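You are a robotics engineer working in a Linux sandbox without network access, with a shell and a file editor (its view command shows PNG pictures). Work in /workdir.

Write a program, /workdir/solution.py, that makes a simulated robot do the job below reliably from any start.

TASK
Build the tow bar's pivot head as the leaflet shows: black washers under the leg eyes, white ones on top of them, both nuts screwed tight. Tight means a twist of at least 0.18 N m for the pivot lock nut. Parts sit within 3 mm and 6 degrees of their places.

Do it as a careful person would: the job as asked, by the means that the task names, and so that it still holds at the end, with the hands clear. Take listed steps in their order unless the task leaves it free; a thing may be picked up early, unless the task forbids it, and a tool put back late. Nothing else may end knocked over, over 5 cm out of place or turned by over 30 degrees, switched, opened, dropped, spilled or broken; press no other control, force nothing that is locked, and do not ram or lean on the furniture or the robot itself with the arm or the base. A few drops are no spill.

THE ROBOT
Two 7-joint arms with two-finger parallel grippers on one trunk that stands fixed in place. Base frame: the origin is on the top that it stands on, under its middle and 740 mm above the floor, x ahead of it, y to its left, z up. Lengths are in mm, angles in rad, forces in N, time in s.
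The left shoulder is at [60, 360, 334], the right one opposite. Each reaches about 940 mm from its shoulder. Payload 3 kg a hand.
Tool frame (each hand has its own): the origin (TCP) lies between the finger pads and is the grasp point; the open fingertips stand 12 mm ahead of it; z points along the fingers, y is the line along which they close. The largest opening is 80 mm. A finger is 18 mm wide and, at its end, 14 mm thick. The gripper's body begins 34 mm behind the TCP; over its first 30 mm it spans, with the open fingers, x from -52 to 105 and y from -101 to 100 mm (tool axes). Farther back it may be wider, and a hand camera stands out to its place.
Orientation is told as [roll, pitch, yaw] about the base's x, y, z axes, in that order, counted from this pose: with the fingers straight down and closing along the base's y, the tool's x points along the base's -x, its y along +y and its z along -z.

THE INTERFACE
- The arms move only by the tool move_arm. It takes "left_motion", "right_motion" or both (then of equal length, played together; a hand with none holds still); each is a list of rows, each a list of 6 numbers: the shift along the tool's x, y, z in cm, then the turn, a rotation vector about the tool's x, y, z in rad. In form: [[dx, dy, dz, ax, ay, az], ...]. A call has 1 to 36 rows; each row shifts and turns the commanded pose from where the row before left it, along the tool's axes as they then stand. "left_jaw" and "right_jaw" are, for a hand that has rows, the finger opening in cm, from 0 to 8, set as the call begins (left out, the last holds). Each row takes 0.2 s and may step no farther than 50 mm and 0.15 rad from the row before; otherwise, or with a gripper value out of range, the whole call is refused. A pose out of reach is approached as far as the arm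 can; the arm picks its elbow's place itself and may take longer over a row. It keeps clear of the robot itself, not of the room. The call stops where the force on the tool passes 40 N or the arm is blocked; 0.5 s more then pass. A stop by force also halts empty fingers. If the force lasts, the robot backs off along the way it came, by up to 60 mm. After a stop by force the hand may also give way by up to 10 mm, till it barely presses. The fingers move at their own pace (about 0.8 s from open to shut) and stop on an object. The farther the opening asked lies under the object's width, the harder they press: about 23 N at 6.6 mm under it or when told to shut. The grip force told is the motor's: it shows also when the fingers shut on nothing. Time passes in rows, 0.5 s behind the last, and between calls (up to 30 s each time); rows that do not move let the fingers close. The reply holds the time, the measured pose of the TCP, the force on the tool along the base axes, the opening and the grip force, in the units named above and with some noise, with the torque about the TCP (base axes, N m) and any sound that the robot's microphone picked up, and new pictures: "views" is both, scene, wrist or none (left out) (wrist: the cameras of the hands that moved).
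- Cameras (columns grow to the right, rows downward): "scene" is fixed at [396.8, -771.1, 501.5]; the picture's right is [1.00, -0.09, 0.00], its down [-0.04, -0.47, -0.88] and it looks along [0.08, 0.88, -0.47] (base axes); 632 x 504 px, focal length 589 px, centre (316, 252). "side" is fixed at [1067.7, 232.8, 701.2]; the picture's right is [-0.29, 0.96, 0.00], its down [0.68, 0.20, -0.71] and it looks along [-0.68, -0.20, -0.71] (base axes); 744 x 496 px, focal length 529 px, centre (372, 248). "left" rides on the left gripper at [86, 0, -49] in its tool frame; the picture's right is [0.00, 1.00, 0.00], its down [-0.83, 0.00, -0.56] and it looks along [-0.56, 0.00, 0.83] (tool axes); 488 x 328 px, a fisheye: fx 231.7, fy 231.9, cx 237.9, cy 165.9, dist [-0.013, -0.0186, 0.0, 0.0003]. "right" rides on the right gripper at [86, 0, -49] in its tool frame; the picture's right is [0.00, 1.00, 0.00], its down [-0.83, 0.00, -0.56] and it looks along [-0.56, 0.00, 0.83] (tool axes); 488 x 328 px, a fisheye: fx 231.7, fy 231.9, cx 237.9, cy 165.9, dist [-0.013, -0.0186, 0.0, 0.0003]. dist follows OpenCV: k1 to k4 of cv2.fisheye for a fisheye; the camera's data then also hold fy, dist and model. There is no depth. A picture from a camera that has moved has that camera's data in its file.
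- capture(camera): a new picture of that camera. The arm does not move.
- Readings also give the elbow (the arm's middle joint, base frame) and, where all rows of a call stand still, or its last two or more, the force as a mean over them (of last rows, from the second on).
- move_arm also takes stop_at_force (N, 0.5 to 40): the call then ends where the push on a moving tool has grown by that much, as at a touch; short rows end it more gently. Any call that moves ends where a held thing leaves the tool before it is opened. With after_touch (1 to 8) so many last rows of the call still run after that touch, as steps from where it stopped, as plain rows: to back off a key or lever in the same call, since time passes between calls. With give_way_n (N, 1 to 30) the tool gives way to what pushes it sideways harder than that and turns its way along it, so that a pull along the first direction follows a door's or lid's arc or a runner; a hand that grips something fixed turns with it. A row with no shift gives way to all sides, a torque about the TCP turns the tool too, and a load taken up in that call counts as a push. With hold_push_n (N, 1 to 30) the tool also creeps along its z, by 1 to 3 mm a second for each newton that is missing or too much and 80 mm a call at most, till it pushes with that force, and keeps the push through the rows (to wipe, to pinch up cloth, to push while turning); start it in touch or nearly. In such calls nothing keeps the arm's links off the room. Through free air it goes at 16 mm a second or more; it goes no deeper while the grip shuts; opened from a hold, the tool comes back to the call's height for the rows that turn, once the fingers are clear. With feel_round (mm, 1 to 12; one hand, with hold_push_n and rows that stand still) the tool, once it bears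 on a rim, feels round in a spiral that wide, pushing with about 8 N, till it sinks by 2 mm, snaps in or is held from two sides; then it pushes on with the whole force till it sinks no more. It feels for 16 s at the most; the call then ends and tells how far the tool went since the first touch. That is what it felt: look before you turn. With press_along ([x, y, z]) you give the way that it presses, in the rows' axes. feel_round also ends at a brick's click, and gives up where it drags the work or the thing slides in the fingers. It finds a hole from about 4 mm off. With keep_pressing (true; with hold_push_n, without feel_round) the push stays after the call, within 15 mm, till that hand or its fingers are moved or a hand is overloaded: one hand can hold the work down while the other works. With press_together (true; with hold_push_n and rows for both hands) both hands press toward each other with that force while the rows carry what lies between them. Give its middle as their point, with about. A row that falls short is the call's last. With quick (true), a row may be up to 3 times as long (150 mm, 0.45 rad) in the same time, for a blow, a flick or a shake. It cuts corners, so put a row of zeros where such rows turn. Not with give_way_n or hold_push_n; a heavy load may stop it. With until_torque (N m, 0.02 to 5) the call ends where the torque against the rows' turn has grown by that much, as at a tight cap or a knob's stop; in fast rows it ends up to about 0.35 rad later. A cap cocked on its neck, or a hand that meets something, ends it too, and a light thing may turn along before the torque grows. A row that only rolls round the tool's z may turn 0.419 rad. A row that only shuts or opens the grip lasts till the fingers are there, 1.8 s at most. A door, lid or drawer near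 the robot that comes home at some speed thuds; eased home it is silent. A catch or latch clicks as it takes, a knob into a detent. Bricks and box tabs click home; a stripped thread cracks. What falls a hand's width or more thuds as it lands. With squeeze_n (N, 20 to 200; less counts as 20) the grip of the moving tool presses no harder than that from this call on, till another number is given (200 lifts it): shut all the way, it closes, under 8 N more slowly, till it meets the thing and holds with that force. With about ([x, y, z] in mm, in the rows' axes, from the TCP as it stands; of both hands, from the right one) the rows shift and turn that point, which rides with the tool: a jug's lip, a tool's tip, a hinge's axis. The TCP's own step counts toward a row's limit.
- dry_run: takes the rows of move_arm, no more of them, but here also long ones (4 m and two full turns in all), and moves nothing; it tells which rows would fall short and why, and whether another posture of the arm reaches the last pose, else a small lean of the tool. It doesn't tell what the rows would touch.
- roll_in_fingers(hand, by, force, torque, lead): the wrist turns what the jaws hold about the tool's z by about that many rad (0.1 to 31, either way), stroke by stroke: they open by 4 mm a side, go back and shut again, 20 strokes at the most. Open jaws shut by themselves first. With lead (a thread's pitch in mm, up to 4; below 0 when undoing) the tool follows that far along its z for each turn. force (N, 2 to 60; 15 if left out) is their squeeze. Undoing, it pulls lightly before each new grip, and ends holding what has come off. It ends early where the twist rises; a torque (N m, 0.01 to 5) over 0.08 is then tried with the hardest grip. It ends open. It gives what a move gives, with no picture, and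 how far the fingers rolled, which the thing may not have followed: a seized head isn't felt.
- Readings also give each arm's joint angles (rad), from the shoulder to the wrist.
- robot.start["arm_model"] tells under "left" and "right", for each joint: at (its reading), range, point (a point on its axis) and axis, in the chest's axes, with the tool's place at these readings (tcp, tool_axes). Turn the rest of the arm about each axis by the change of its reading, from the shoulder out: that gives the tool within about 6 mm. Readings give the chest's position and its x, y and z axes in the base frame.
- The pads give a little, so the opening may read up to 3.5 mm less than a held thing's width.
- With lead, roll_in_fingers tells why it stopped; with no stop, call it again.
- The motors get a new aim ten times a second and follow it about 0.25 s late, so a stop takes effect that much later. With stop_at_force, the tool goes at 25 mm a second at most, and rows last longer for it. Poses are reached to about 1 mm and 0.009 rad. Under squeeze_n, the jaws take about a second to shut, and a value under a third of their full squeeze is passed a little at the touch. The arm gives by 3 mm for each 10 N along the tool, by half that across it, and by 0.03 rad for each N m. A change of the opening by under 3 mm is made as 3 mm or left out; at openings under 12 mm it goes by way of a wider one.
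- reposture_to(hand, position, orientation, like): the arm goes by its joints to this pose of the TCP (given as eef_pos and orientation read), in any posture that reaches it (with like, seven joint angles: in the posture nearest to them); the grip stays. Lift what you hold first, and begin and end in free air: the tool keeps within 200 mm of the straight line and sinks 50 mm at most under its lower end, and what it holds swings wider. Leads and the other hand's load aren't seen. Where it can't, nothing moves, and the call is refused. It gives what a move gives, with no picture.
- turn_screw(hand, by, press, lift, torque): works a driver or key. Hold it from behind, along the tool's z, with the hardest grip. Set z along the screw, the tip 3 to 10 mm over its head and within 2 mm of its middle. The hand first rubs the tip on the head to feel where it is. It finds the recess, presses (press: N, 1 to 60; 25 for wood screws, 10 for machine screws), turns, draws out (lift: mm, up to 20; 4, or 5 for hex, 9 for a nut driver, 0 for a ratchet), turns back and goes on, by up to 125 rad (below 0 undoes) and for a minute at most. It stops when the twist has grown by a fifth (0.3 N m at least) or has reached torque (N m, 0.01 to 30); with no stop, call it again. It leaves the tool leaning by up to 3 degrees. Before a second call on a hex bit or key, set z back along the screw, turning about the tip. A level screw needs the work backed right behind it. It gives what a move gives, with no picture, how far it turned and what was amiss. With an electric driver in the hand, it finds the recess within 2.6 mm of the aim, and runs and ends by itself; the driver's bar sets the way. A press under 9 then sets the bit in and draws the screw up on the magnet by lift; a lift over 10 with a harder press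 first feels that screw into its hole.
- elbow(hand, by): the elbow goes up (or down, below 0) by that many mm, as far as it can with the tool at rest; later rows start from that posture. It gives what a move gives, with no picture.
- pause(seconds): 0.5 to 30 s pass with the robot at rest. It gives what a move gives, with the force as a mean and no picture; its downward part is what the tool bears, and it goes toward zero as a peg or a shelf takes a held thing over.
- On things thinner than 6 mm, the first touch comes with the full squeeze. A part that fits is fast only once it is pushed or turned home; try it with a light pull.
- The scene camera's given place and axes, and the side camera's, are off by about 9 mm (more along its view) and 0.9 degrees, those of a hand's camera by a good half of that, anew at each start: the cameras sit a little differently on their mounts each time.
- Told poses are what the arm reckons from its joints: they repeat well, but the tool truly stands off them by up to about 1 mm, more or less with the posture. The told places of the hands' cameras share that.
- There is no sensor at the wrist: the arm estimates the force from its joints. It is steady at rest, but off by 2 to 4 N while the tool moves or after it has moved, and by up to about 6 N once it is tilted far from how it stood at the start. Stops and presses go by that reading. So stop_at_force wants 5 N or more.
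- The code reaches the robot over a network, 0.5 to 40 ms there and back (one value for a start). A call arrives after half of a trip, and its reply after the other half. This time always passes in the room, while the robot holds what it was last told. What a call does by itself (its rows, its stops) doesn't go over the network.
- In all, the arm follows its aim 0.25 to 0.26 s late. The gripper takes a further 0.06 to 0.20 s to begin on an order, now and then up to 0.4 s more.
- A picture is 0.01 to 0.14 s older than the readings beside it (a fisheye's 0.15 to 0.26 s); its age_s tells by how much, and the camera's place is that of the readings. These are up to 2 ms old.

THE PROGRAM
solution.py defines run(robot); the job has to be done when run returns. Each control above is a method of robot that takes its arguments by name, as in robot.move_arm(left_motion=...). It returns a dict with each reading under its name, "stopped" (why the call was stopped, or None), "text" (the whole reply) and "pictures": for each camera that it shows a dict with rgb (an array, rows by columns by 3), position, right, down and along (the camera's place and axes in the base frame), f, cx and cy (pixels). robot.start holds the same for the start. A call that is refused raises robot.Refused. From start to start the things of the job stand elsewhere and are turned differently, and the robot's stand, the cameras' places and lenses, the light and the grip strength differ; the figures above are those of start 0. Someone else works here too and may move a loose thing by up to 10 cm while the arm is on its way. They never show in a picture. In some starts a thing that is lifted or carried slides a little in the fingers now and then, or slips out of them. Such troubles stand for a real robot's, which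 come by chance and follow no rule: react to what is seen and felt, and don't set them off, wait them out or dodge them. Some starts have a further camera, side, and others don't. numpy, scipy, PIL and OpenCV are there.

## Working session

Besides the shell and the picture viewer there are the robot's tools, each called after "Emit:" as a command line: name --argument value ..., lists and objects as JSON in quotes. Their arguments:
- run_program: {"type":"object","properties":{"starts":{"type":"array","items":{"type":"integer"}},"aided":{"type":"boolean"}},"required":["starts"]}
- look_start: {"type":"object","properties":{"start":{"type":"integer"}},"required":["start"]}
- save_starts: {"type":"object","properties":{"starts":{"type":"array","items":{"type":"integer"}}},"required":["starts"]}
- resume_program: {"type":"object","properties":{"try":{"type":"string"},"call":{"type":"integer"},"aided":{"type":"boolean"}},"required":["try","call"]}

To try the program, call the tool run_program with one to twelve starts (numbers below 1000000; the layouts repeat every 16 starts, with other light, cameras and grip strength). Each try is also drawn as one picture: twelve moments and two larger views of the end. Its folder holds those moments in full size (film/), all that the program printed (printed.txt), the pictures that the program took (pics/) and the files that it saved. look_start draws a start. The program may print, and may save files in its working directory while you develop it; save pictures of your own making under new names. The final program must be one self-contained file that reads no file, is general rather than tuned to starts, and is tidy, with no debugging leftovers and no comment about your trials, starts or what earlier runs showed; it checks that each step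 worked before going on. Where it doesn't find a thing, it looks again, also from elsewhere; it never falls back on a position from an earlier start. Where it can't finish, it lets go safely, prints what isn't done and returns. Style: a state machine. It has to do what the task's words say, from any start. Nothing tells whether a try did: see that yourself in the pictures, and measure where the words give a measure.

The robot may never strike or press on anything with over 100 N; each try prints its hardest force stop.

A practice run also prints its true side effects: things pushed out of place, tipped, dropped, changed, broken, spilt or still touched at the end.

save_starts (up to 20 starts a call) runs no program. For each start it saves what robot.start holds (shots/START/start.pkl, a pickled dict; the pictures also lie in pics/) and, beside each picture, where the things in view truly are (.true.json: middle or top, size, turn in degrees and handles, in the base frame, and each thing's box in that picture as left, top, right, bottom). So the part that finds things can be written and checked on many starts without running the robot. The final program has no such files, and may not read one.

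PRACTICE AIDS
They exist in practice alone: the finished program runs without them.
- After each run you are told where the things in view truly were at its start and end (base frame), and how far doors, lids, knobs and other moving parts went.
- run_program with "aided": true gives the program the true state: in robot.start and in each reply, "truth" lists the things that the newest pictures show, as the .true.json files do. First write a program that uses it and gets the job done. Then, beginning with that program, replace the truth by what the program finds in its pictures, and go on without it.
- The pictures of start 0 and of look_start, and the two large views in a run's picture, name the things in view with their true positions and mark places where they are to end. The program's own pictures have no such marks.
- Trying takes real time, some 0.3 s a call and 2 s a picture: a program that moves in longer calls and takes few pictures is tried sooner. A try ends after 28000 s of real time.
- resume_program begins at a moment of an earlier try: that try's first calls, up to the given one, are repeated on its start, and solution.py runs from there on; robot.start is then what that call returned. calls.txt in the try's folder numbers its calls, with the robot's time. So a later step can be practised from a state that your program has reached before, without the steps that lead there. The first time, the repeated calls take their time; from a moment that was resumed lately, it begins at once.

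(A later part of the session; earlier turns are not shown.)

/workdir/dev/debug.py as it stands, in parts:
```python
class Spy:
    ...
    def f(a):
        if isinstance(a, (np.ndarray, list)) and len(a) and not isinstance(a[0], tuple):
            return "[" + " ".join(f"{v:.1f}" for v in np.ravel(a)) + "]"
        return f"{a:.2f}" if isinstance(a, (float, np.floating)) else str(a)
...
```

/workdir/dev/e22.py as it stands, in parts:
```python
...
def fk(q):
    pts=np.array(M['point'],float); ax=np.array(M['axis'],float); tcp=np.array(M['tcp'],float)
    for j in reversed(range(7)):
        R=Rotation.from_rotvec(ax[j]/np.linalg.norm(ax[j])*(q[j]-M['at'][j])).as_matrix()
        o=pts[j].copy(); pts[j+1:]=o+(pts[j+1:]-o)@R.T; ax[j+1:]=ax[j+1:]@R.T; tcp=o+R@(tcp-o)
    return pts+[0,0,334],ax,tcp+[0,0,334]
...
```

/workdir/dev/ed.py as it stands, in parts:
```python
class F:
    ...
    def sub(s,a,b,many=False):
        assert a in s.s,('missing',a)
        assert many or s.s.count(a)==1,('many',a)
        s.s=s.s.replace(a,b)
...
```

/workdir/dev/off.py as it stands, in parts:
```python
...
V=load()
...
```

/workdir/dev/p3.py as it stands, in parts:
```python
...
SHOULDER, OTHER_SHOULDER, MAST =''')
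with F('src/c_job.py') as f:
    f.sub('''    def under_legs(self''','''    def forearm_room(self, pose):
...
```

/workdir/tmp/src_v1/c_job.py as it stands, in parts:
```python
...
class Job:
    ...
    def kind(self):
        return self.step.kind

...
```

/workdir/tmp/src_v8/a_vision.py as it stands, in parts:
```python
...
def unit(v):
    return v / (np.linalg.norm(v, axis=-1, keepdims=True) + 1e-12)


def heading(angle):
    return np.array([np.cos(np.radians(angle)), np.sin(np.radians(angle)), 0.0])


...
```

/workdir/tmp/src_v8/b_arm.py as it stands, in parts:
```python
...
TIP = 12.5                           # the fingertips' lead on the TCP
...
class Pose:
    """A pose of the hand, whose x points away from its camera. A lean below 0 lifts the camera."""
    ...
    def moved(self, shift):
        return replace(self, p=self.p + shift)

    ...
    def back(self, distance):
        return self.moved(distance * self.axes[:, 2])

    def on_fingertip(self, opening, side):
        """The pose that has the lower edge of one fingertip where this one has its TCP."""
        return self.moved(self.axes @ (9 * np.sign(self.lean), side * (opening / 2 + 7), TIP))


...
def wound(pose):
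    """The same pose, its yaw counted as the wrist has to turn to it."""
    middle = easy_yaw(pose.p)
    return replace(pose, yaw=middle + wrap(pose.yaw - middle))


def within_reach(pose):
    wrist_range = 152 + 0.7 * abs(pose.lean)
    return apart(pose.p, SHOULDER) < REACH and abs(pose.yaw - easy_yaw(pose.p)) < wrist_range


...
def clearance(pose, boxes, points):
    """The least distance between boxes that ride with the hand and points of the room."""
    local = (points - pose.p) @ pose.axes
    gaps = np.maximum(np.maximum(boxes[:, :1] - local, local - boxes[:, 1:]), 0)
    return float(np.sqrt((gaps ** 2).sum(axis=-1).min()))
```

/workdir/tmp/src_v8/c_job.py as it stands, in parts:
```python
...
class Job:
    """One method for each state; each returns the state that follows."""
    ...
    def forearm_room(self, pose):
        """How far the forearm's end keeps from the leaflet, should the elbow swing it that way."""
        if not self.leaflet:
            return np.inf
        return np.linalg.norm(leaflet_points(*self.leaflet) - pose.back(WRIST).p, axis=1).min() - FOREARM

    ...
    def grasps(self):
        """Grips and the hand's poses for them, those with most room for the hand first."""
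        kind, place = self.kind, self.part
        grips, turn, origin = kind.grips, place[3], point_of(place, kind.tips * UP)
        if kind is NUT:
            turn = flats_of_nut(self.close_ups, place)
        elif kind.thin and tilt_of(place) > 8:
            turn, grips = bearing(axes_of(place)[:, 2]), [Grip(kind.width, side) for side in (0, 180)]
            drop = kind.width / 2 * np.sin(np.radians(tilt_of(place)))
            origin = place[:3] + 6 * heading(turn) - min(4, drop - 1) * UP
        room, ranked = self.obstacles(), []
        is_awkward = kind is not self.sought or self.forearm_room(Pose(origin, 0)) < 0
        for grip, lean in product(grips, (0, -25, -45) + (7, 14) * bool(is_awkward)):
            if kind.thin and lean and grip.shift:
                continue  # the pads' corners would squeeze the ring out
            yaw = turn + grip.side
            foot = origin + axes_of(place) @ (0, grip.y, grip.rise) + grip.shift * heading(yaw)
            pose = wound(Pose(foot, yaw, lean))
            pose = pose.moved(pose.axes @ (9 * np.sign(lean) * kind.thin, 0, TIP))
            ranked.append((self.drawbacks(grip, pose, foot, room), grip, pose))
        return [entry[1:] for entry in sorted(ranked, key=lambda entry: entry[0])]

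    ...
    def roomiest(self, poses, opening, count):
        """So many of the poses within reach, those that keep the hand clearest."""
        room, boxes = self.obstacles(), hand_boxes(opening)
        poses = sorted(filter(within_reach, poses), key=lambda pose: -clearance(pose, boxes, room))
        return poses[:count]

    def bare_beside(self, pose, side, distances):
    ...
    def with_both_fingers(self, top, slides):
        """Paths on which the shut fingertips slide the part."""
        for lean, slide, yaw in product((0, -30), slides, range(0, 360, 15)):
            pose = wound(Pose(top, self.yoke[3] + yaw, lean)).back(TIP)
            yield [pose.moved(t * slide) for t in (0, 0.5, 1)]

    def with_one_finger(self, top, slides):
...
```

```bash
cd /workdir/dev && cat > e28.py <<'EOF'
from e22 import *
def swivel(q):
    p,a,_=fk(q); S,E,W=p[0],p[3],p[5]; u=V.unit(W-S); e=(E-S)-u*((E-S)@u); up=V.unit(V.UP-u*u[2]); left=np.cross(up,u)
    return np.degrees(np.arctan2(e@left,e@up)),np.linalg.norm(e)
for run in sorted(glob.glob('/workdir/runs/050*')):
    T=np.loadtxt(run+'/trace.txt'); s=np.array([swivel(t[11:18])[0] for t in T[1:]])
    print(run[-8:],np.percentile(s,[0,5,50,95,100]))
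    if run[-3:] in ('134','125'):
        last=None
        for t,x in zip(T[1:],s):
            if abs(x)>35 and (last is None or np.linalg.norm(t[2:5]-last)>40): print('    ',int(t[0]),t[2:5],round(x),t[8:11]); last=t[2:5]
EOF
OMP_NUM_THREADS=1 python3 e28.py
```

```text
start120 [-56. -45.  -1.  23.  30.]
start121 [-63. -54. -31.   1.  58.]
start122 [-59. -41.  -0.  21.  31.]
start123 [-57. -47. -30. -14.  30.]
start124 [-51. -50. -33. -15.  32.]
start125 [-52. -48. -32. -10.  38.]
     18 [ 330. -244.  231.] 38 [274. 220. 538.]
     32 [436.  16. 182.] -47 [ -1. 115. 542.]
     34 [438.  17. 116.] -47 [ 19.  94. 519.]
     36 [194. -94. 127.] -38 [-96. 189. 564.]
     51 [451. -18. 107.] -35 [ 66. 110. 544.]
     53 [450. -19.  66.] -35 [ 78.  95. 524.]
     105 [420. -49. 134.] -39 [ 30. 112. 544.]
     111 [420. -50.  46.] -40 [ 50.  78. 499.]
     114 [419. -49.  98.] -40 [ 37.  97. 527.]
     118 [458. -11. 121.] -40 [ 56. 105. 538.]
     120 [ 308. -267.  126.] -41 [ 15.  74. 484.]
     157 [420. -48. 110.] -44 [ 20.  92. 517.]
     159 [420. -50.  58.] -45 [ 32.  74. 490.]
     166 [395. -73. 122.] -44 [  3.  98. 521.]
     168 [453. -16. 120.] -44 [ 40.  93. 521.]
     170 [684. 179. 122.] -49 [236. 121. 470.]
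     172 [655. 153.  80.] -48 [221. 106. 462.]
     174 [674. 185. 124.] -52 [226. 112. 466.]
     176 [634. 160.  80.] -52 [201.  93. 459.]
     180 [640. 175.  40.] -36 [243. 134. 483.]
     185 [514.   1. 128.] -36 [108. 110. 539.]
     187 [514.  -0.  75.] -37 [121.  92. 511.]
     204 [614. 112.  65.] -37 [204. 115. 495.]
     223 [408. -60. 122.] -45 [  8.  96. 519.]
     225 [456. -11. 121.] -45 [ 40.  92. 519.]
     227 [ 256. -216.  124.] -40 [-34. 106. 517.]
     270 [420. -49. 110.] -43 [ 23.  95. 522.]
     272 [419. -50.  58.] -43 [ 37.  77. 496.]
     286 [410. -58. 121.] -43 [ 15. 100. 526.]
     288 [458. -11. 121.] -43 [ 47.  96. 526.]
     290 [585. 267. 124.] -43 [185. 132. 532.]
     292 [557. 240.  82.] -42 [174. 118. 521.]
     296 [570. 252.  35.] -43 [206. 113. 490.]
     301 [451. -16. 117.] -42 [ 46.  98. 529.]
     308 [451. -17.  58.] -43 [ 61.  77. 497.]
     311 [451. -17.  98.] -43 [ 51.  91. 518.]
     315 [491.  22. 121.] -43 [ 71.  95. 525.]
     317 [285.  97. 112.] -36 [-71. 203. 589.]
     319 [257.  70.  66.] -36 [-67. 175. 571.]
     362 [298.  73.  39.] -37 [-57. 134. 539.]
     371 [422. 192.  39.] -37 [ 66. 100. 531.]
     1312 [ 245. -367.   19.] -38 [105.  37. 350.]
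     1317 [ 492. -122.  102.] -37 [111.  82. 497.]
     1319 [ 528. -123.   41.] -39 [179.  76. 443.]
     1324 [ 518. -143.  112.] -45 [117.  66. 464.]
     1326 [ 554. -121.   68.] -46 [148.  62. 436.]
     1332 [ 540. -132.   19.] -36 [170.  69. 433.]
     1338 [433. -57. 114.] -52 [ 11.  76. 488.]
     1343 [421. -49.  64.] -48 [ 21.  71. 481.]
     1348 [416. -51. 121.] -48 [  5.  90. 510.]
     1350 [460.  -9. 122.] -48 [ 36.  86. 511.]
     1352 [709. 243. 124.] -52 [264. 138. 460.]
     1354 [683. 217.  81.] -52 [249. 119. 449.]
     1359 [696. 230.  30.] -49 [276. 133. 426.]
     1376 [485.  15.  83.] -45 [ 80.  81. 503.]
     1498 [730. 162. 123.] -35 [281. 169. 481.]
     1500 [762. 189.  78.] -37 [314. 183. 439.]
     1504 [749. 178.  30.] -35 [316. 178. 424.]
     1509 [418. -47. 119.] -51 [ -1.  84. 499.]
     1530 [419. -49.  78.] -47 [ 20.  77. 492.]
     1650 [425. -43. 121.] -50 [  5.  85. 501.]
     1652 [462.  -5. 121.] -50 [ 32.  81. 501.]
     1653 [462.  -5. 220.] -50 [ 12. 108. 536.]
start126 [-57. -46.   1.  23.  30.]
start127 [-58. -49. -34. -15.  28.]
start129 [-56. -48. -30. -13.  30.]
start130 [-56. -50. -34. -16.  27.]
start132 [-51. -49. -36. -16.  38.]
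start134 [-57. -44.   5.  27.  42.]
     28 [343.  41. 182.] -50 [-89. 160. 545.]
     30 [404. -13. 121.] -49 [-14.  98. 514.]
     32 [399.  -2. 180.] -57 [-51. 104. 504.]
     34 [400.   0. 116.] -51 [-23.  95. 506.]
     36 [ 199. -100.  128.] -39 [-97. 183. 559.]
     59 [425. -36.  44.] -35 [ 69.  88. 515.]
     110 [394. -68. 134.] -50 [-17.  94. 508.]
     117 [394. -70.  46.] -44 [ 17.  74. 485.]
     120 [393. -70.  98.] -44 [  6.  92. 513.]
     124 [430. -29. 120.] -43 [ 25.  99. 528.]
     126 [ 375. -212.  128.] -44 [ 28.  73. 487.]
     128 [ 338. -224.   82.] -40 [ 22.  70. 479.]
     135 [ 355. -218.   31.] -36 [ 52.  59. 460.]
     167 [394. -69. 110.] -39 [ 20. 106. 535.]
     169 [393. -70.  57.] -39 [ 32.  85. 508.]
     176 [371. -96. 122.] -39 [  5. 110. 537.]
     178 [425. -34. 121.] -39 [ 36. 109. 542.]
     180 [682. 182. 123.] -45 [238. 132. 485.]
     182 [657. 151.  80.] -44 [227. 117. 474.]
     234 [382. -82. 121.] -42 [  3. 105. 530.]
     236 [429. -30. 121.] -41 [ 30. 103. 534.]
     238 [ 323. -159.  125.] -39 [-12. 107. 528.]
     240 [ 285. -171.   81.] -39 [-25.  98. 510.]
     281 [384. -79. 111.] -48 [-13.  91. 504.]
     284 [393. -69.  58.] -46 [ 11.  76. 488.]
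     295 [385. -79. 121.] -45 [ -6.  99. 519.]
     297 [429. -28. 120.] -45 [ 21.  97. 523.]
     299 [582. 270. 128.] -43 [180. 130. 532.]
     301 [558. 238.  82.] -43 [172. 114. 518.]
     305 [570. 252.  35.] -44 [204. 111. 488.]
     310 [426. -37. 114.] -44 [ 22.  95. 521.]
     317 [425. -35.  74.] -44 [ 31.  82. 503.]
     324 [420. -40. 121.] -44 [ 16.  98. 524.]
     326 [462.   6. 121.] -44 [ 45.  95. 525.]
     328 [246.  85. 112.] -40 [-110.  224.  578.]
     703 [ 212. -277.  181.] 40 [258. 178. 519.]
     708 [ 150. -190.  181.] 40 [267. 237. 554.]
     816 [ 138. -216.   36.] 42 [319. 181. 421.]
```

```bash
cd /workdir/dev && cat > p4.py <<'EOF'
from ed import F
with F('src/c_job.py') as f:
    f.sub('''        for lean, slide, yaw in product((0, -30), slides, range(0, 360, 15)):
            pose = wound(Pose(top, self.yoke[3] + yaw, lean)).back(TIP)
            yield [pose.moved(t * slide) for t in (0, 0.5, 1)]
''','''        around = [top + 0.6 * min(self.kind.radius, 15) * heading(way) for way in range(0, 360, 45)]
        for spots, leans in (([top], [0]), ([top], [-30]), (around, [-10, -20, -30, -40, 8, 16])):
            poses = [wound(Pose(spot, self.yoke[3] + yaw, lean)).on_fingertip(0, 0)
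                     for spot, lean, yaw in product(spots, leans, range(0, 360, 15))]
            for slide, pose in product(slides, self.roomiest(poses, 1, 24)):
                yield [pose.moved(t * slide) for t in (0, 0.5, 1)]
''')
    f.sub('''        poses = sorted(filter(within_reach, poses), key=lambda pose: -clearance(pose, boxes, room))
        return poses[:count]
''','''        poses = [pose for pose in poses if within_reach(pose) and self.forearm_room(pose) > -20]
        return sorted(poses, key=lambda pose: -clearance(pose, boxes, room))[:count]
''')
    f.sub('''            pose = wound(Pose(foot, yaw, lean))
            pose = pose.moved(pose.axes @ (9 * np.sign(lean) * kind.thin, 0, TIP))
''','''            corner = 9 * np.sign(lean) - 1.3 / np.tan(np.radians(2 * lean)) if kind.thin and lean else 0
            pose = wound(Pose(foot, yaw, lean))
            pose = pose.moved(pose.axes @ (corner, 0, TIP))
''')
EOF
python3 p4.py; cd ..; python3 dev/res.py 050_start121 SURVEY 11; cat > dev/t4.py <<'EOF'

_choose = Job.choose
def choose(self):
    if self.done == 12: print("GOT IT"); return None
    return _choose(self)
Job.choose = choose
EOF
python3 dev/build.py dev/hook.py dev/t4.py
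```

```text
call 724
1911 lines
```

Emit:
resume_program --try "050_start121" --call 724

```text
start 121: the program ran to its end; ended at 1545 s after 414 calls; force stops 1, the hardest at 42 N; side effects: none; picture: runs/051_start121/film.png
truly, at the start (base frame, mm): tow bar yoke middle [339.0, -24.0, 37.0], turned 44.0 degrees; pivot bushing middle [108.0, -201.0, 20.0], turned 47.0 degrees; black thrust washer middle [269.0, -329.0, 15.0], turned 47.0 degrees; leg eye middle [579.0, 75.0, 16.0], turned 45.0 degrees; white thrust washer middle [213.0, -279.0, 15.0], turned 47.0 degrees; pivot bolt washer middle [493.0, -175.0, 2.0], turned -87.0 degrees; pivot bushing middle [189.0, -113.0, 20.0], turned 47.0 degrees; black thrust washer middle [330.0, -263.0, 15.0], turned 47.0 degrees; leg eye middle [632.0, 128.0, 16.0], turned 45.0 degrees; white thrust washer middle [274.0, -212.0, 15.0], turned 47.0 degrees; pivot bolt washer middle [410.0, -200.0, 2.0], turned 82.0 degrees; leg bumper middle [148.0, -157.0, 18.0], turned 47.0 degrees; yoke top plate middle [534.0, 216.0, 17.0], turned 45.0 degrees; pivot lock nut middle [713.0, 141.0, 12.0], turned 45.0 degrees; pivot lock nut middle [660.0, 194.0, 12.0], turned 45.0 degrees; pivot leg tray middle [594.0, 156.0, 7.0], turned 45.0 degrees
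truly, at the end (base frame, mm): tow bar yoke middle [339.0, -23.0, 37.0], turned 44.0 degrees; pivot bushing middle [352.0, -103.0, 28.0], turned 178.0 degrees; black thrust washer middle [352.0, -103.0, 14.0], turned 167.0 degrees; leg eye middle [362.0, -136.0, 27.0], turned 17.0 degrees; white thrust washer middle [352.0, -103.0, 41.0], turned 83.0 degrees; pivot bolt washer middle [353.0, -103.0, 53.0], turned -1.0 degrees; pivot bushing middle [418.0, -38.0, 28.0], turned -89.0 degrees; black thrust washer middle [417.0, -38.0, 14.0], turned -73.0 degrees; leg eye middle [448.0, -55.0, 27.0], turned 61.0 degrees; white thrust washer middle [418.0, -38.0, 41.0], turned -59.0 degrees; pivot bolt washer middle [417.0, -39.0, 53.0], turned 48.0 degrees; leg bumper middle [386.0, -71.0, 26.0], turned 30.0 degrees; yoke top plate middle [384.0, -71.0, 47.0], turned 44.0 degrees; pivot lock nut middle [713.0, 141.0, 12.0], turned 45.0 degrees; pivot lock nut middle [660.0, 194.0, 12.0], turned 45.0 degrees; pivot washer tray middle [229.0, -232.0, 7.0], turned 47.0 degrees
GOT IT
```

```bash
cd /workdir; ls runs | tail -20; wc -l src/*.py; wc runs/051_start121/log.txt
```

```text
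046_start109
046_start118
046_start96
046_start99
047_start106
048_start100
049_start100
050_start120
050_start121
050_start122
050_start123
050_start124
050_start125
050_start126
050_start127
050_start129
050_start130
050_start132
050_start134
051_start121
  632 src/a_vision.py
  275 src/b_arm.py
  927 src/c_job.py
 1834 total
  283  2026 11649 runs/051_start121/log.txt
```

```bash
cd /workdir; cut -c1-220 runs/051_start121/log.txt | head -150
```

```text
SURVEY 11 t=0 #0
CHOOSE 11 t=873 #20
bolt washer [(0.63, 395, -119), (0.27, 719, 138), (0.22, 667, 193)]
INSPECT 11 t=873 #20
  lt washer [394.6 -119.9 10.8 0.0] 1.30 leaning [394.2 -118.8 8.1 0.0 19.6 7.5] 1.60 pic12
GRASP 11 t=880 #24
HOOK 11 t=880 #24
NUDGE 11 t=884 #26
SHORT [1.3 -1.6 5.3] 0.00 {}
SHORT [0.5 -0.2 5.8] 0.01 {}
CHOOSE 11 t=900 #32
bolt washer [(0.27, 719, 138), (0.22, 667, 193), (0.21, 673, 184)]
INSPECT 11 t=900 #32
SHORT [-1.1 8.8 -16.9] 0.01 {}
  lt washer [717.2 141.4 16.8 0.0] 0.69 leaning [714.2 140.1 14.5 0.0 0.9 -16.4] 0.72 pic15
INSPECT 11 t=909 #38
  lt washer [715.2 134.8 3.4 0.0] 0.65 leaning [713.9 138.6 12.4 0.0 8.1 15.8] 0.72 pic17
INSPECT 11 t=915 #42
  lt washer [712.5 139.2 12.7 0.0] 0.63 leaning [715.7 142.1 18.0 0.0 15.4 20.3] 0.64 pic19
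CHOOSE 11 t=920 #46
bolt washer [(0.24, 647, 196), (0.22, 667, 193), (0.21, 673, 184)]
INSPECT 11 t=920 #46
  lt washer [660.2 191.9 12.5 0.0] 0.70 leaning [660.9 194.3 13.9 0.0 -17.3 -9.5] 0.83 pic21
INSPECT 11 t=924 #50
  lt washer [661.6 191.2 12.2 0.0] 0.64 leaning [661.5 192.3 13.2 0.0 16.0 -4.2] 0.67 pic23
INSPECT 11 t=930 #54
  lt washer [662.0 193.3 10.8 0.0] 0.60 leaning [657.6 192.2 7.0 0.0 13.9 2.3] 0.73 pic25
CHOOSE 11 t=935 #58
bolt washer [(0.14, 300, 5), (0.12, 330, -26), (0.11, 282, -13)]
INSPECT 11 t=935 #58
  nothing there 0.00 pic26
CHOOSE 11 t=939 #60
bolt washer [(0.13, 340, -13), (0.12, 330, -26), (0.11, 282, -13)]
INSPECT 11 t=939 #60
  nothing there 0.00 pic27
CHOOSE 11 t=945 #62
bolt washer [(0.26, 300, 33), (0.25, 276, 10), (0.11, 282, -13)]
INSPECT 11 t=945 #62
  nothing there 0.00 pic28
CHOOSE 11 t=952 #64
bolt washer [(0.25, 276, 10), (0.11, 282, -13), (0.08, 312, -43)]
INSPECT 11 t=952 #64
  nothing there 0.00 pic29
CHOOSE 11 t=954 #66
bolt washer [(0.11, 282, -13), (0.08, 312, -43), (0.06, 60, -267)]
INSPECT 11 t=954 #66
  nothing there 0.00 pic30
CHOOSE 11 t=955 #68
bolt washer [(0.08, 312, -43), (0.06, 60, -267), (0.05, 325, 4)]
INSPECT 11 t=955 #68
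  nothing there 0.00 pic31
CHOOSE 11 t=961 #70
bolt washer [(0.06, 60, -267), (0.05, 325, 4), (0.05, 376, 9)]
SURVEY 11 t=961 #70
CHOOSE 11 t=991 #90
bolt washer [(0.34, 673, 204), (0.32, 729, 149), (0.29, 394, -113)]
INSPECT 11 t=991 #90
  lt washer [652.1 192.5 -2.7 0.0] 0.67 leaning [661.2 193.4 14.0 0.0 3.1 -15.7] 0.79 pic43
INSPECT 11 t=1000 #94
  lt washer [660.7 192.0 9.1 0.0] 0.63 leaning [661.7 191.5 10.7 0.0 4.5 13.6] 0.70 pic45
INSPECT 11 t=1006 #98
  lt washer [658.9 193.0 11.9 0.0] 0.69 leaning [660.4 192.7 13.3 0.0 -13.7 -9.6] 0.67 pic47
CHOOSE 11 t=1012 #102
bolt washer [(0.32, 729, 149), (0.29, 394, -113), (0.28, 713, 130)]
INSPECT 11 t=1012 #102
  nothing there 0.02 pic48
CHOOSE 11 t=1014 #104
bolt washer [(0.29, 704, 140), (0.29, 394, -113), (0.28, 713, 130)]
INSPECT 11 t=1014 #104
  lt washer [707.7 141.1 -3.0 0.0] 0.62 leaning [714.1 139.9 13.6 0.0 -14.5 -12.7] 0.71 pic50
CHOOSE 11 t=1018 #108
bolt washer [(0.29, 394, -113), (0.27, 394, -113), (0.24, 388, -122)]
INSPECT 11 t=1018 #108
  lt washer [393.1 -119.3 1.2 0.0] 1.06 leaning [393.8 -118.9 6.6 0.0 22.3 23.8] 1.64 pic52
GRASP 11 t=1024 #112
HOOK 11 t=1024 #112
NUDGE 11 t=1029 #114
CHOOSE 11 t=1036 #116
bolt washer [(0.16, 325, 0), (0.14, 312, 18), (0.12, 294, 2)]
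INSPECT 11 t=1036 #116
  lt washer [310.7 8.6 70.8 0.0] 0.33 leaning [319.9 6.9 51.8 0.0 28.2 23.0] 0.67 pic54
INSPECT 11 t=1045 #120
  nothing there 0.04 pic55
CHOOSE 11 t=1051 #122
bolt washer [(0.14, 295, -10), (0.11, 276, -18), (0.1, 341, 1)]
INSPECT 11 t=1051 #122
  nothing there 0.02 pic56
CHOOSE 11 t=1056 #124
bolt washer [(0.15, 347, -4), (0.15, 323, -27), (0.1, 341, 1)]
INSPECT 11 t=1056 #124
  nothing there 0.00 pic57
CHOOSE 11 t=1062 #126
bolt washer [(0.26, 301, 30), (0.18, 277, 7), (0.15, 323, -27)]
INSPECT 11 t=1062 #126
  lt washer [321.9 5.4 49.3 0.0] 0.31 leaning [322.4 6.2 43.2 0.0 -37.8 -28.8] 0.70 pic59
INSPECT 11 t=1066 #130
  lt washer [322.6 -5.8 8.9 0.0] 0.37 leaning [298.8 -4.8 85.4 0.0 36.3 36.6] 0.44 pic61
CHOOSE 11 t=1077 #135
bolt washer [(0.26, 301, 30), (0.18, 277, 7), (0.09, 300, -48)]
INSPECT 11 t=1077 #135
  nothing there 0.00 pic62
CHOOSE 11 t=1080 #137
bolt washer [(0.18, 277, 7), (0.09, 300, -48), (0.07, 355, 18)]
INSPECT 11 t=1080 #137
  nothing there 0.00 pic63
CHOOSE 11 t=1084 #139
bolt washer [(0.12, 329, -33), (0.09, 300, -48), (0.07, 355, 18)]
INSPECT 11 t=1084 #139
  nothing there 0.00 pic64
CHOOSE 11 t=1089 #141
bolt washer [(0.09, 300, -48), (0.07, 355, 18), (0.07, 477, -70)]
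SURVEY 11 t=1089 #141
CHOOSE 11 t=1120 #161
bolt washer [(0.56, 396, -119), (0.52, 394, -119), (0.35, 394, -119)]
INSPECT 11 t=1120 #161
  lt washer [395.9 -120.0 10.1 0.0] 1.26 leaning [395.0 -119.0 7.6 0.0 25.3 15.0] 1.63 pic76
GRASP 11 t=1125 #165
HOOK 11 t=1125 #165
NUDGE 11 t=1125 #165
SHORT [-0.3 1.3 -4.8] 0.01 {}
  nudged [400.8 -113.1 25.5] -31.11 -30 [30.1 -10.9 0.0] [-0.3 1.3 14.3] [1.2 -1.0 -0.9]
SEARCH 11 t=1141 #171
  looked about pic78
CHOOSE 11 t=1147 #176
bolt washer [(0.33, 726, 141), (0.31, 268, 5), (0.3, 289, 26)]
INSPECT 11 t=1147 #176
  lt washer [717.7 137.4 5.0 0.0] 0.64 leaning [714.6 139.0 12.4 0.0 -8.4 16.8] 0.68 pic80
INSPECT 11 t=1153 #180
  lt washer [719.6 144.0 1.4 0.0] 0.83 leaning [715.5 141.2 11.0 0.0 -9.6 8.1] 0.88 pic82
INSPECT 11 t=1158 #184
  lt washer [716.4 139.9 11.8 0.0] 0.71 leaning [718.0 139.8 9.1 0.0 14.5 -12.2] 0.70 pic84
CHOOSE 11 t=1163 #188
bolt washer [(0.31, 268, 5), (0.3, 289, 26), (0.23, 673, 189)]
INSPECT 11 t=1163 #188
  nothing there 0.00 pic85
CHOOSE 11 t=1168 #190
bolt washer [(0.3, 289, 26), (0.23, 673, 189), (0.21, 662, 195)]
INSPECT 11 t=1168 #190
  nothing there 0.00 pic86
CHOOSE 11 t=1169 #192
bolt washer [(0.23, 673, 189), (0.21, 662, 195), (0.2, 326, -10)]
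INSPECT 11 t=1169 #192
  lt washer [662.4 191.9 12.4 0.0] 0.66 leaning [663.0 190.7 10.0 0.0 -15.3 3.2] 0.61 pic88
INSPECT 11 t=1175 #196
  lt washer [659.2 194.5 17.6 0.0] 0.70 leaning [660.5 193.9 14.2 0.0 -18.1 2.8] 0.81 pic90
INSPECT 11 t=1180 #200
  lt washer [662.8 191.4 11.9 0.0] 0.64 leaning [664.1 190.0 8.9 0.0 -12.0 -5.4] 0.76 pic92
CHOOSE 11 t=1185 #204
bolt washer [(0.2, 326, -10), (0.17, 395, -120), (0.17, 334, 18)]
INSPECT 11 t=1185 #204
```

```bash
cd /workdir; cut -c1-220 runs/051_start121/log.txt | sed -n 150,290p
```

```text
INSPECT 11 t=1185 #204
  nothing there 0.00 pic93
CHOOSE 11 t=1192 #206
bolt washer [(0.17, 395, -120), (0.17, 334, 18), (0.13, 305, -31)]
INSPECT 11 t=1192 #206
  lt washer [395.8 -119.6 9.6 0.0] 1.25 leaning [393.9 -118.6 6.0 0.0 22.0 18.8] 1.56 pic95
GRASP 11 t=1196 #210
HOOK 11 t=1196 #210
NUDGE 11 t=1200 #212
CHOOSE 11 t=1207 #214
bolt washer [(0.17, 334, 18), (0.13, 305, -31), (0.1, 401, -97)]
INSPECT 11 t=1207 #214
  nothing there 0.02 pic96
CHOOSE 11 t=1215 #216
bolt washer [(0.17, 315, -32), (0.13, 305, -31), (0.1, 401, -97)]
INSPECT 11 t=1215 #216
  nothing there 0.00 pic97
CHOOSE 11 t=1222 #218
bolt washer [(0.22, 315, 43), (0.1, 401, -97), (0.07, 334, -66)]
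INSPECT 11 t=1222 #218
  nothing there 0.00 pic98
CHOOSE 11 t=1228 #220
bolt washer [(0.1, 401, -97), (0.07, 334, -66), (0.04, 351, -125)]
SURVEY 11 t=1228 #220
CHOOSE 11 t=1256 #240
bolt washer [(0.39, 396, -119), (0.35, 731, 150), (0.35, 674, 206)]
INSPECT 11 t=1256 #240
  lt washer [395.9 -119.7 9.9 0.0] 1.28 leaning [394.7 -118.8 7.1 0.0 23.5 16.4] 1.67 pic110
GRASP 11 t=1264 #244
HOOK 11 t=1264 #244
NUDGE 11 t=1269 #246
  !! 250 move_arm stopped in row 3 (left hand): the force on the tool passed its limit at 42 N (the readings are from after the stop); the commanded pose is now the measured one
  nudged [400.6 -112.8 25.1] -31.11 -30 [30.1 -10.9 0.0] [1.4 -1.2 31.2] [1.4 -2.5 0.5]
SEARCH 11 t=1283 #252
  looked about pic112
CHOOSE 11 t=1288 #257
bolt washer [(0.35, 731, 150), (0.35, 674, 206), (0.31, 718, 148)]
INSPECT 11 t=1288 #257
  lt washer [719.3 133.9 -6.4 0.0] 0.61 leaning [718.7 134.4 -4.9 0.0 5.0 3.9] 0.67 pic114
CHOOSE 11 t=1294 #261
bolt washer [(0.35, 674, 206), (0.3, 669, 187), (0.28, 394, -119)]
INSPECT 11 t=1294 #261
  lt washer [663.0 190.9 11.3 0.0] 0.65 leaning [662.8 193.4 13.2 0.0 -4.9 8.5] 0.80 pic116
INSPECT 11 t=1299 #265
  lt washer [667.7 198.1 -4.7 0.0] 0.71 leaning [661.8 193.0 12.8 0.0 -15.1 3.4] 0.83 pic118
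INSPECT 11 t=1304 #269
  lt washer [660.4 196.8 17.2 0.0] 0.63 leaning [665.9 191.1 3.3 0.0 9.2 1.5] 0.71 pic120
CHOOSE 11 t=1309 #273
bolt washer [(0.28, 394, -119), (0.17, 328, -16), (0.14, 333, 18)]
INSPECT 11 t=1309 #273
  lt washer [395.7 -119.6 9.6 0.0] 1.19 leaning [394.1 -118.5 6.0 0.0 19.7 14.4] 1.60 pic122
GRASP 11 t=1318 #277
HOOK 11 t=1318 #277
NUDGE 11 t=1318 #277
CHOOSE 11 t=1325 #279
bolt washer [(0.17, 328, -16), (0.14, 333, 18), (0.13, 326, 3)]
INSPECT 11 t=1325 #279
  nothing there 0.00 pic123
CHOOSE 11 t=1329 #281
bolt washer [(0.21, 300, 24), (0.19, 277, 1), (0.14, 333, 18)]
INSPECT 11 t=1329 #281
  nothing there 0.00 pic124
CHOOSE 11 t=1335 #283
bolt washer [(0.19, 277, 1), (0.14, 333, 18), (0.12, 318, 11)]
INSPECT 11 t=1335 #283
  nothing there 0.00 pic125
CHOOSE 11 t=1337 #285
bolt washer [(0.16, 352, -10), (0.14, 333, 18), (0.12, 318, 11)]
INSPECT 11 t=1337 #285
  nothing there 0.00 pic126
CHOOSE 11 t=1343 #287
bolt washer [(0.14, 333, 18), (0.12, 318, 11), (0.12, 311, -31)]
INSPECT 11 t=1343 #287
  nothing there 0.02 pic127
CHOOSE 11 t=1350 #289
bolt washer [(0.13, 308, 1), (0.12, 311, -31), (0.09, 315, 3)]
INSPECT 11 t=1350 #289
  lt washer [301.6 3.5 12.7 0.0] 0.31 leaning [312.6 -5.0 48.5 0.0 -18.6 -21.4] 0.74 pic129
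INSPECT 11 t=1358 #293
  lt washer [320.3 -2.2 57.4 0.0] 0.40 leaning [316.7 4.8 52.3 0.0 31.5 32.8] 0.68 pic131
INSPECT 11 t=1368 #297
  nothing there 0.03 pic132
CHOOSE 11 t=1378 #300
bolt washer [(0.12, 311, -31), (0.07, 265, 32), (0.06, 64, -270)]
SURVEY 11 t=1378 #300
CHOOSE 11 t=1409 #320
bolt washer [(0.3, 390, -120), (0.24, 668, 194), (0.21, 667, 192)]
INSPECT 11 t=1409 #320
  lt washer [396.8 -119.2 9.0 0.0] 1.26 leaning [396.2 -118.7 6.7 0.0 10.4 13.8] 1.52 pic144
GRASP 11 t=1415 #324
HOOK 11 t=1415 #324
NUDGE 11 t=1420 #326
  nudged [402.3 -115.5 24.1] -226.11 16 [16.0 -27.7 0.0] [15.8 -27.5 -3.6] [0.3 0.0 -0.9]
SEARCH 11 t=1438 #335
  looked about pic146
CHOOSE 11 t=1444 #340
bolt washer [(0.7, 401, -124), (0.64, 399, -124), (0.24, 668, 194)]
INSPECT 11 t=1444 #340
  lt washer [399.8 -123.8 -1.1 0.0] 1.77 leaning [399.7 -123.8 -1.1 0.0 0.1 0.9] 1.76 pic148
GRASP 11 t=1447 #344
HOOK 11 t=1447 #344
NUDGE 11 t=1452 #346
  nudged [406.9 -119.7 17.5] -241.11 16 [30.1 -10.9 0.0] [28.9 -10.9 -0.5] [0.8 -0.6 2.3]
SEARCH 11 t=1471 #357
  looked about pic150
CHOOSE 11 t=1477 #362
bolt washer [(0.71, 425, -135), (0.7, 426, -135), (0.24, 668, 194)]
INSPECT 11 t=1477 #362
  lt washer [425.8 -135.2 -0.7 0.0] 1.83 leaning [425.7 -135.0 -0.9 0.0 0.2 -0.9] 1.86 pic152
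GRASP 11 t=1480 #366
HOOK 11 t=1480 #370
NUDGE 11 t=1480 #370
  nudged [426.0 -135.6 15.5] -226.11 0 [30.1 -10.9 0.0] [29.2 -10.7 -0.3] [-1.1 -0.5 3.5]
SEARCH 11 t=1495 #378
  looked about pic154
CHOOSE 11 t=1500 #383
bolt washer [(0.74, 441, -142), (0.6, 441, -142), (0.24, 668, 194)]
INSPECT 11 t=1500 #383
  lt washer [441.0 -142.4 -1.1 0.0] 1.73 leaning [441.0 -142.4 -1.1 0.0 -0.2 -0.3] 1.78 pic156
GRASP 11 t=1504 #387
  above [441.5 -142.9 9.5] -225.00 0 moved [-0.0 -0.0 0.0 0.0 0.0 0.0] 0.69 pic157
  down [-0.4 0.4 2.7] True [0.2 -0.7 1.3]
  gripped 28.50 18.00 [-0.5 -0.2 -12.2 -134.8 0.1 0.0]
CARRY 11 t=1519 #398
  in hand [-1.1 -0.0 -12.6 0.0 -0.0 0.8] moved [-0.6 -0.0 -0.4 0.0 -0.0 0.8] 0.78
  yoke [0.4 1.2 0.4] 0.71 pic158
INSERT 11 t=1528 #401
  lowered 50.77 True [0.6 -2.6 0.5] [-0.7 -0.3]
RELEASE 11 t=1538 #407
VERIFY 11 t=1540 #409
  yoke [0.2 -0.1 0.1] 0.77 pic160
  leg [-0.3 1.4 -1.0 -9.4 1.3 1.5] 0.63
  seated [0.7 0.6 -0.5 0.0 0.3 -1.1] 1.01 True
CHOOSE 12 t=1545 #414
```

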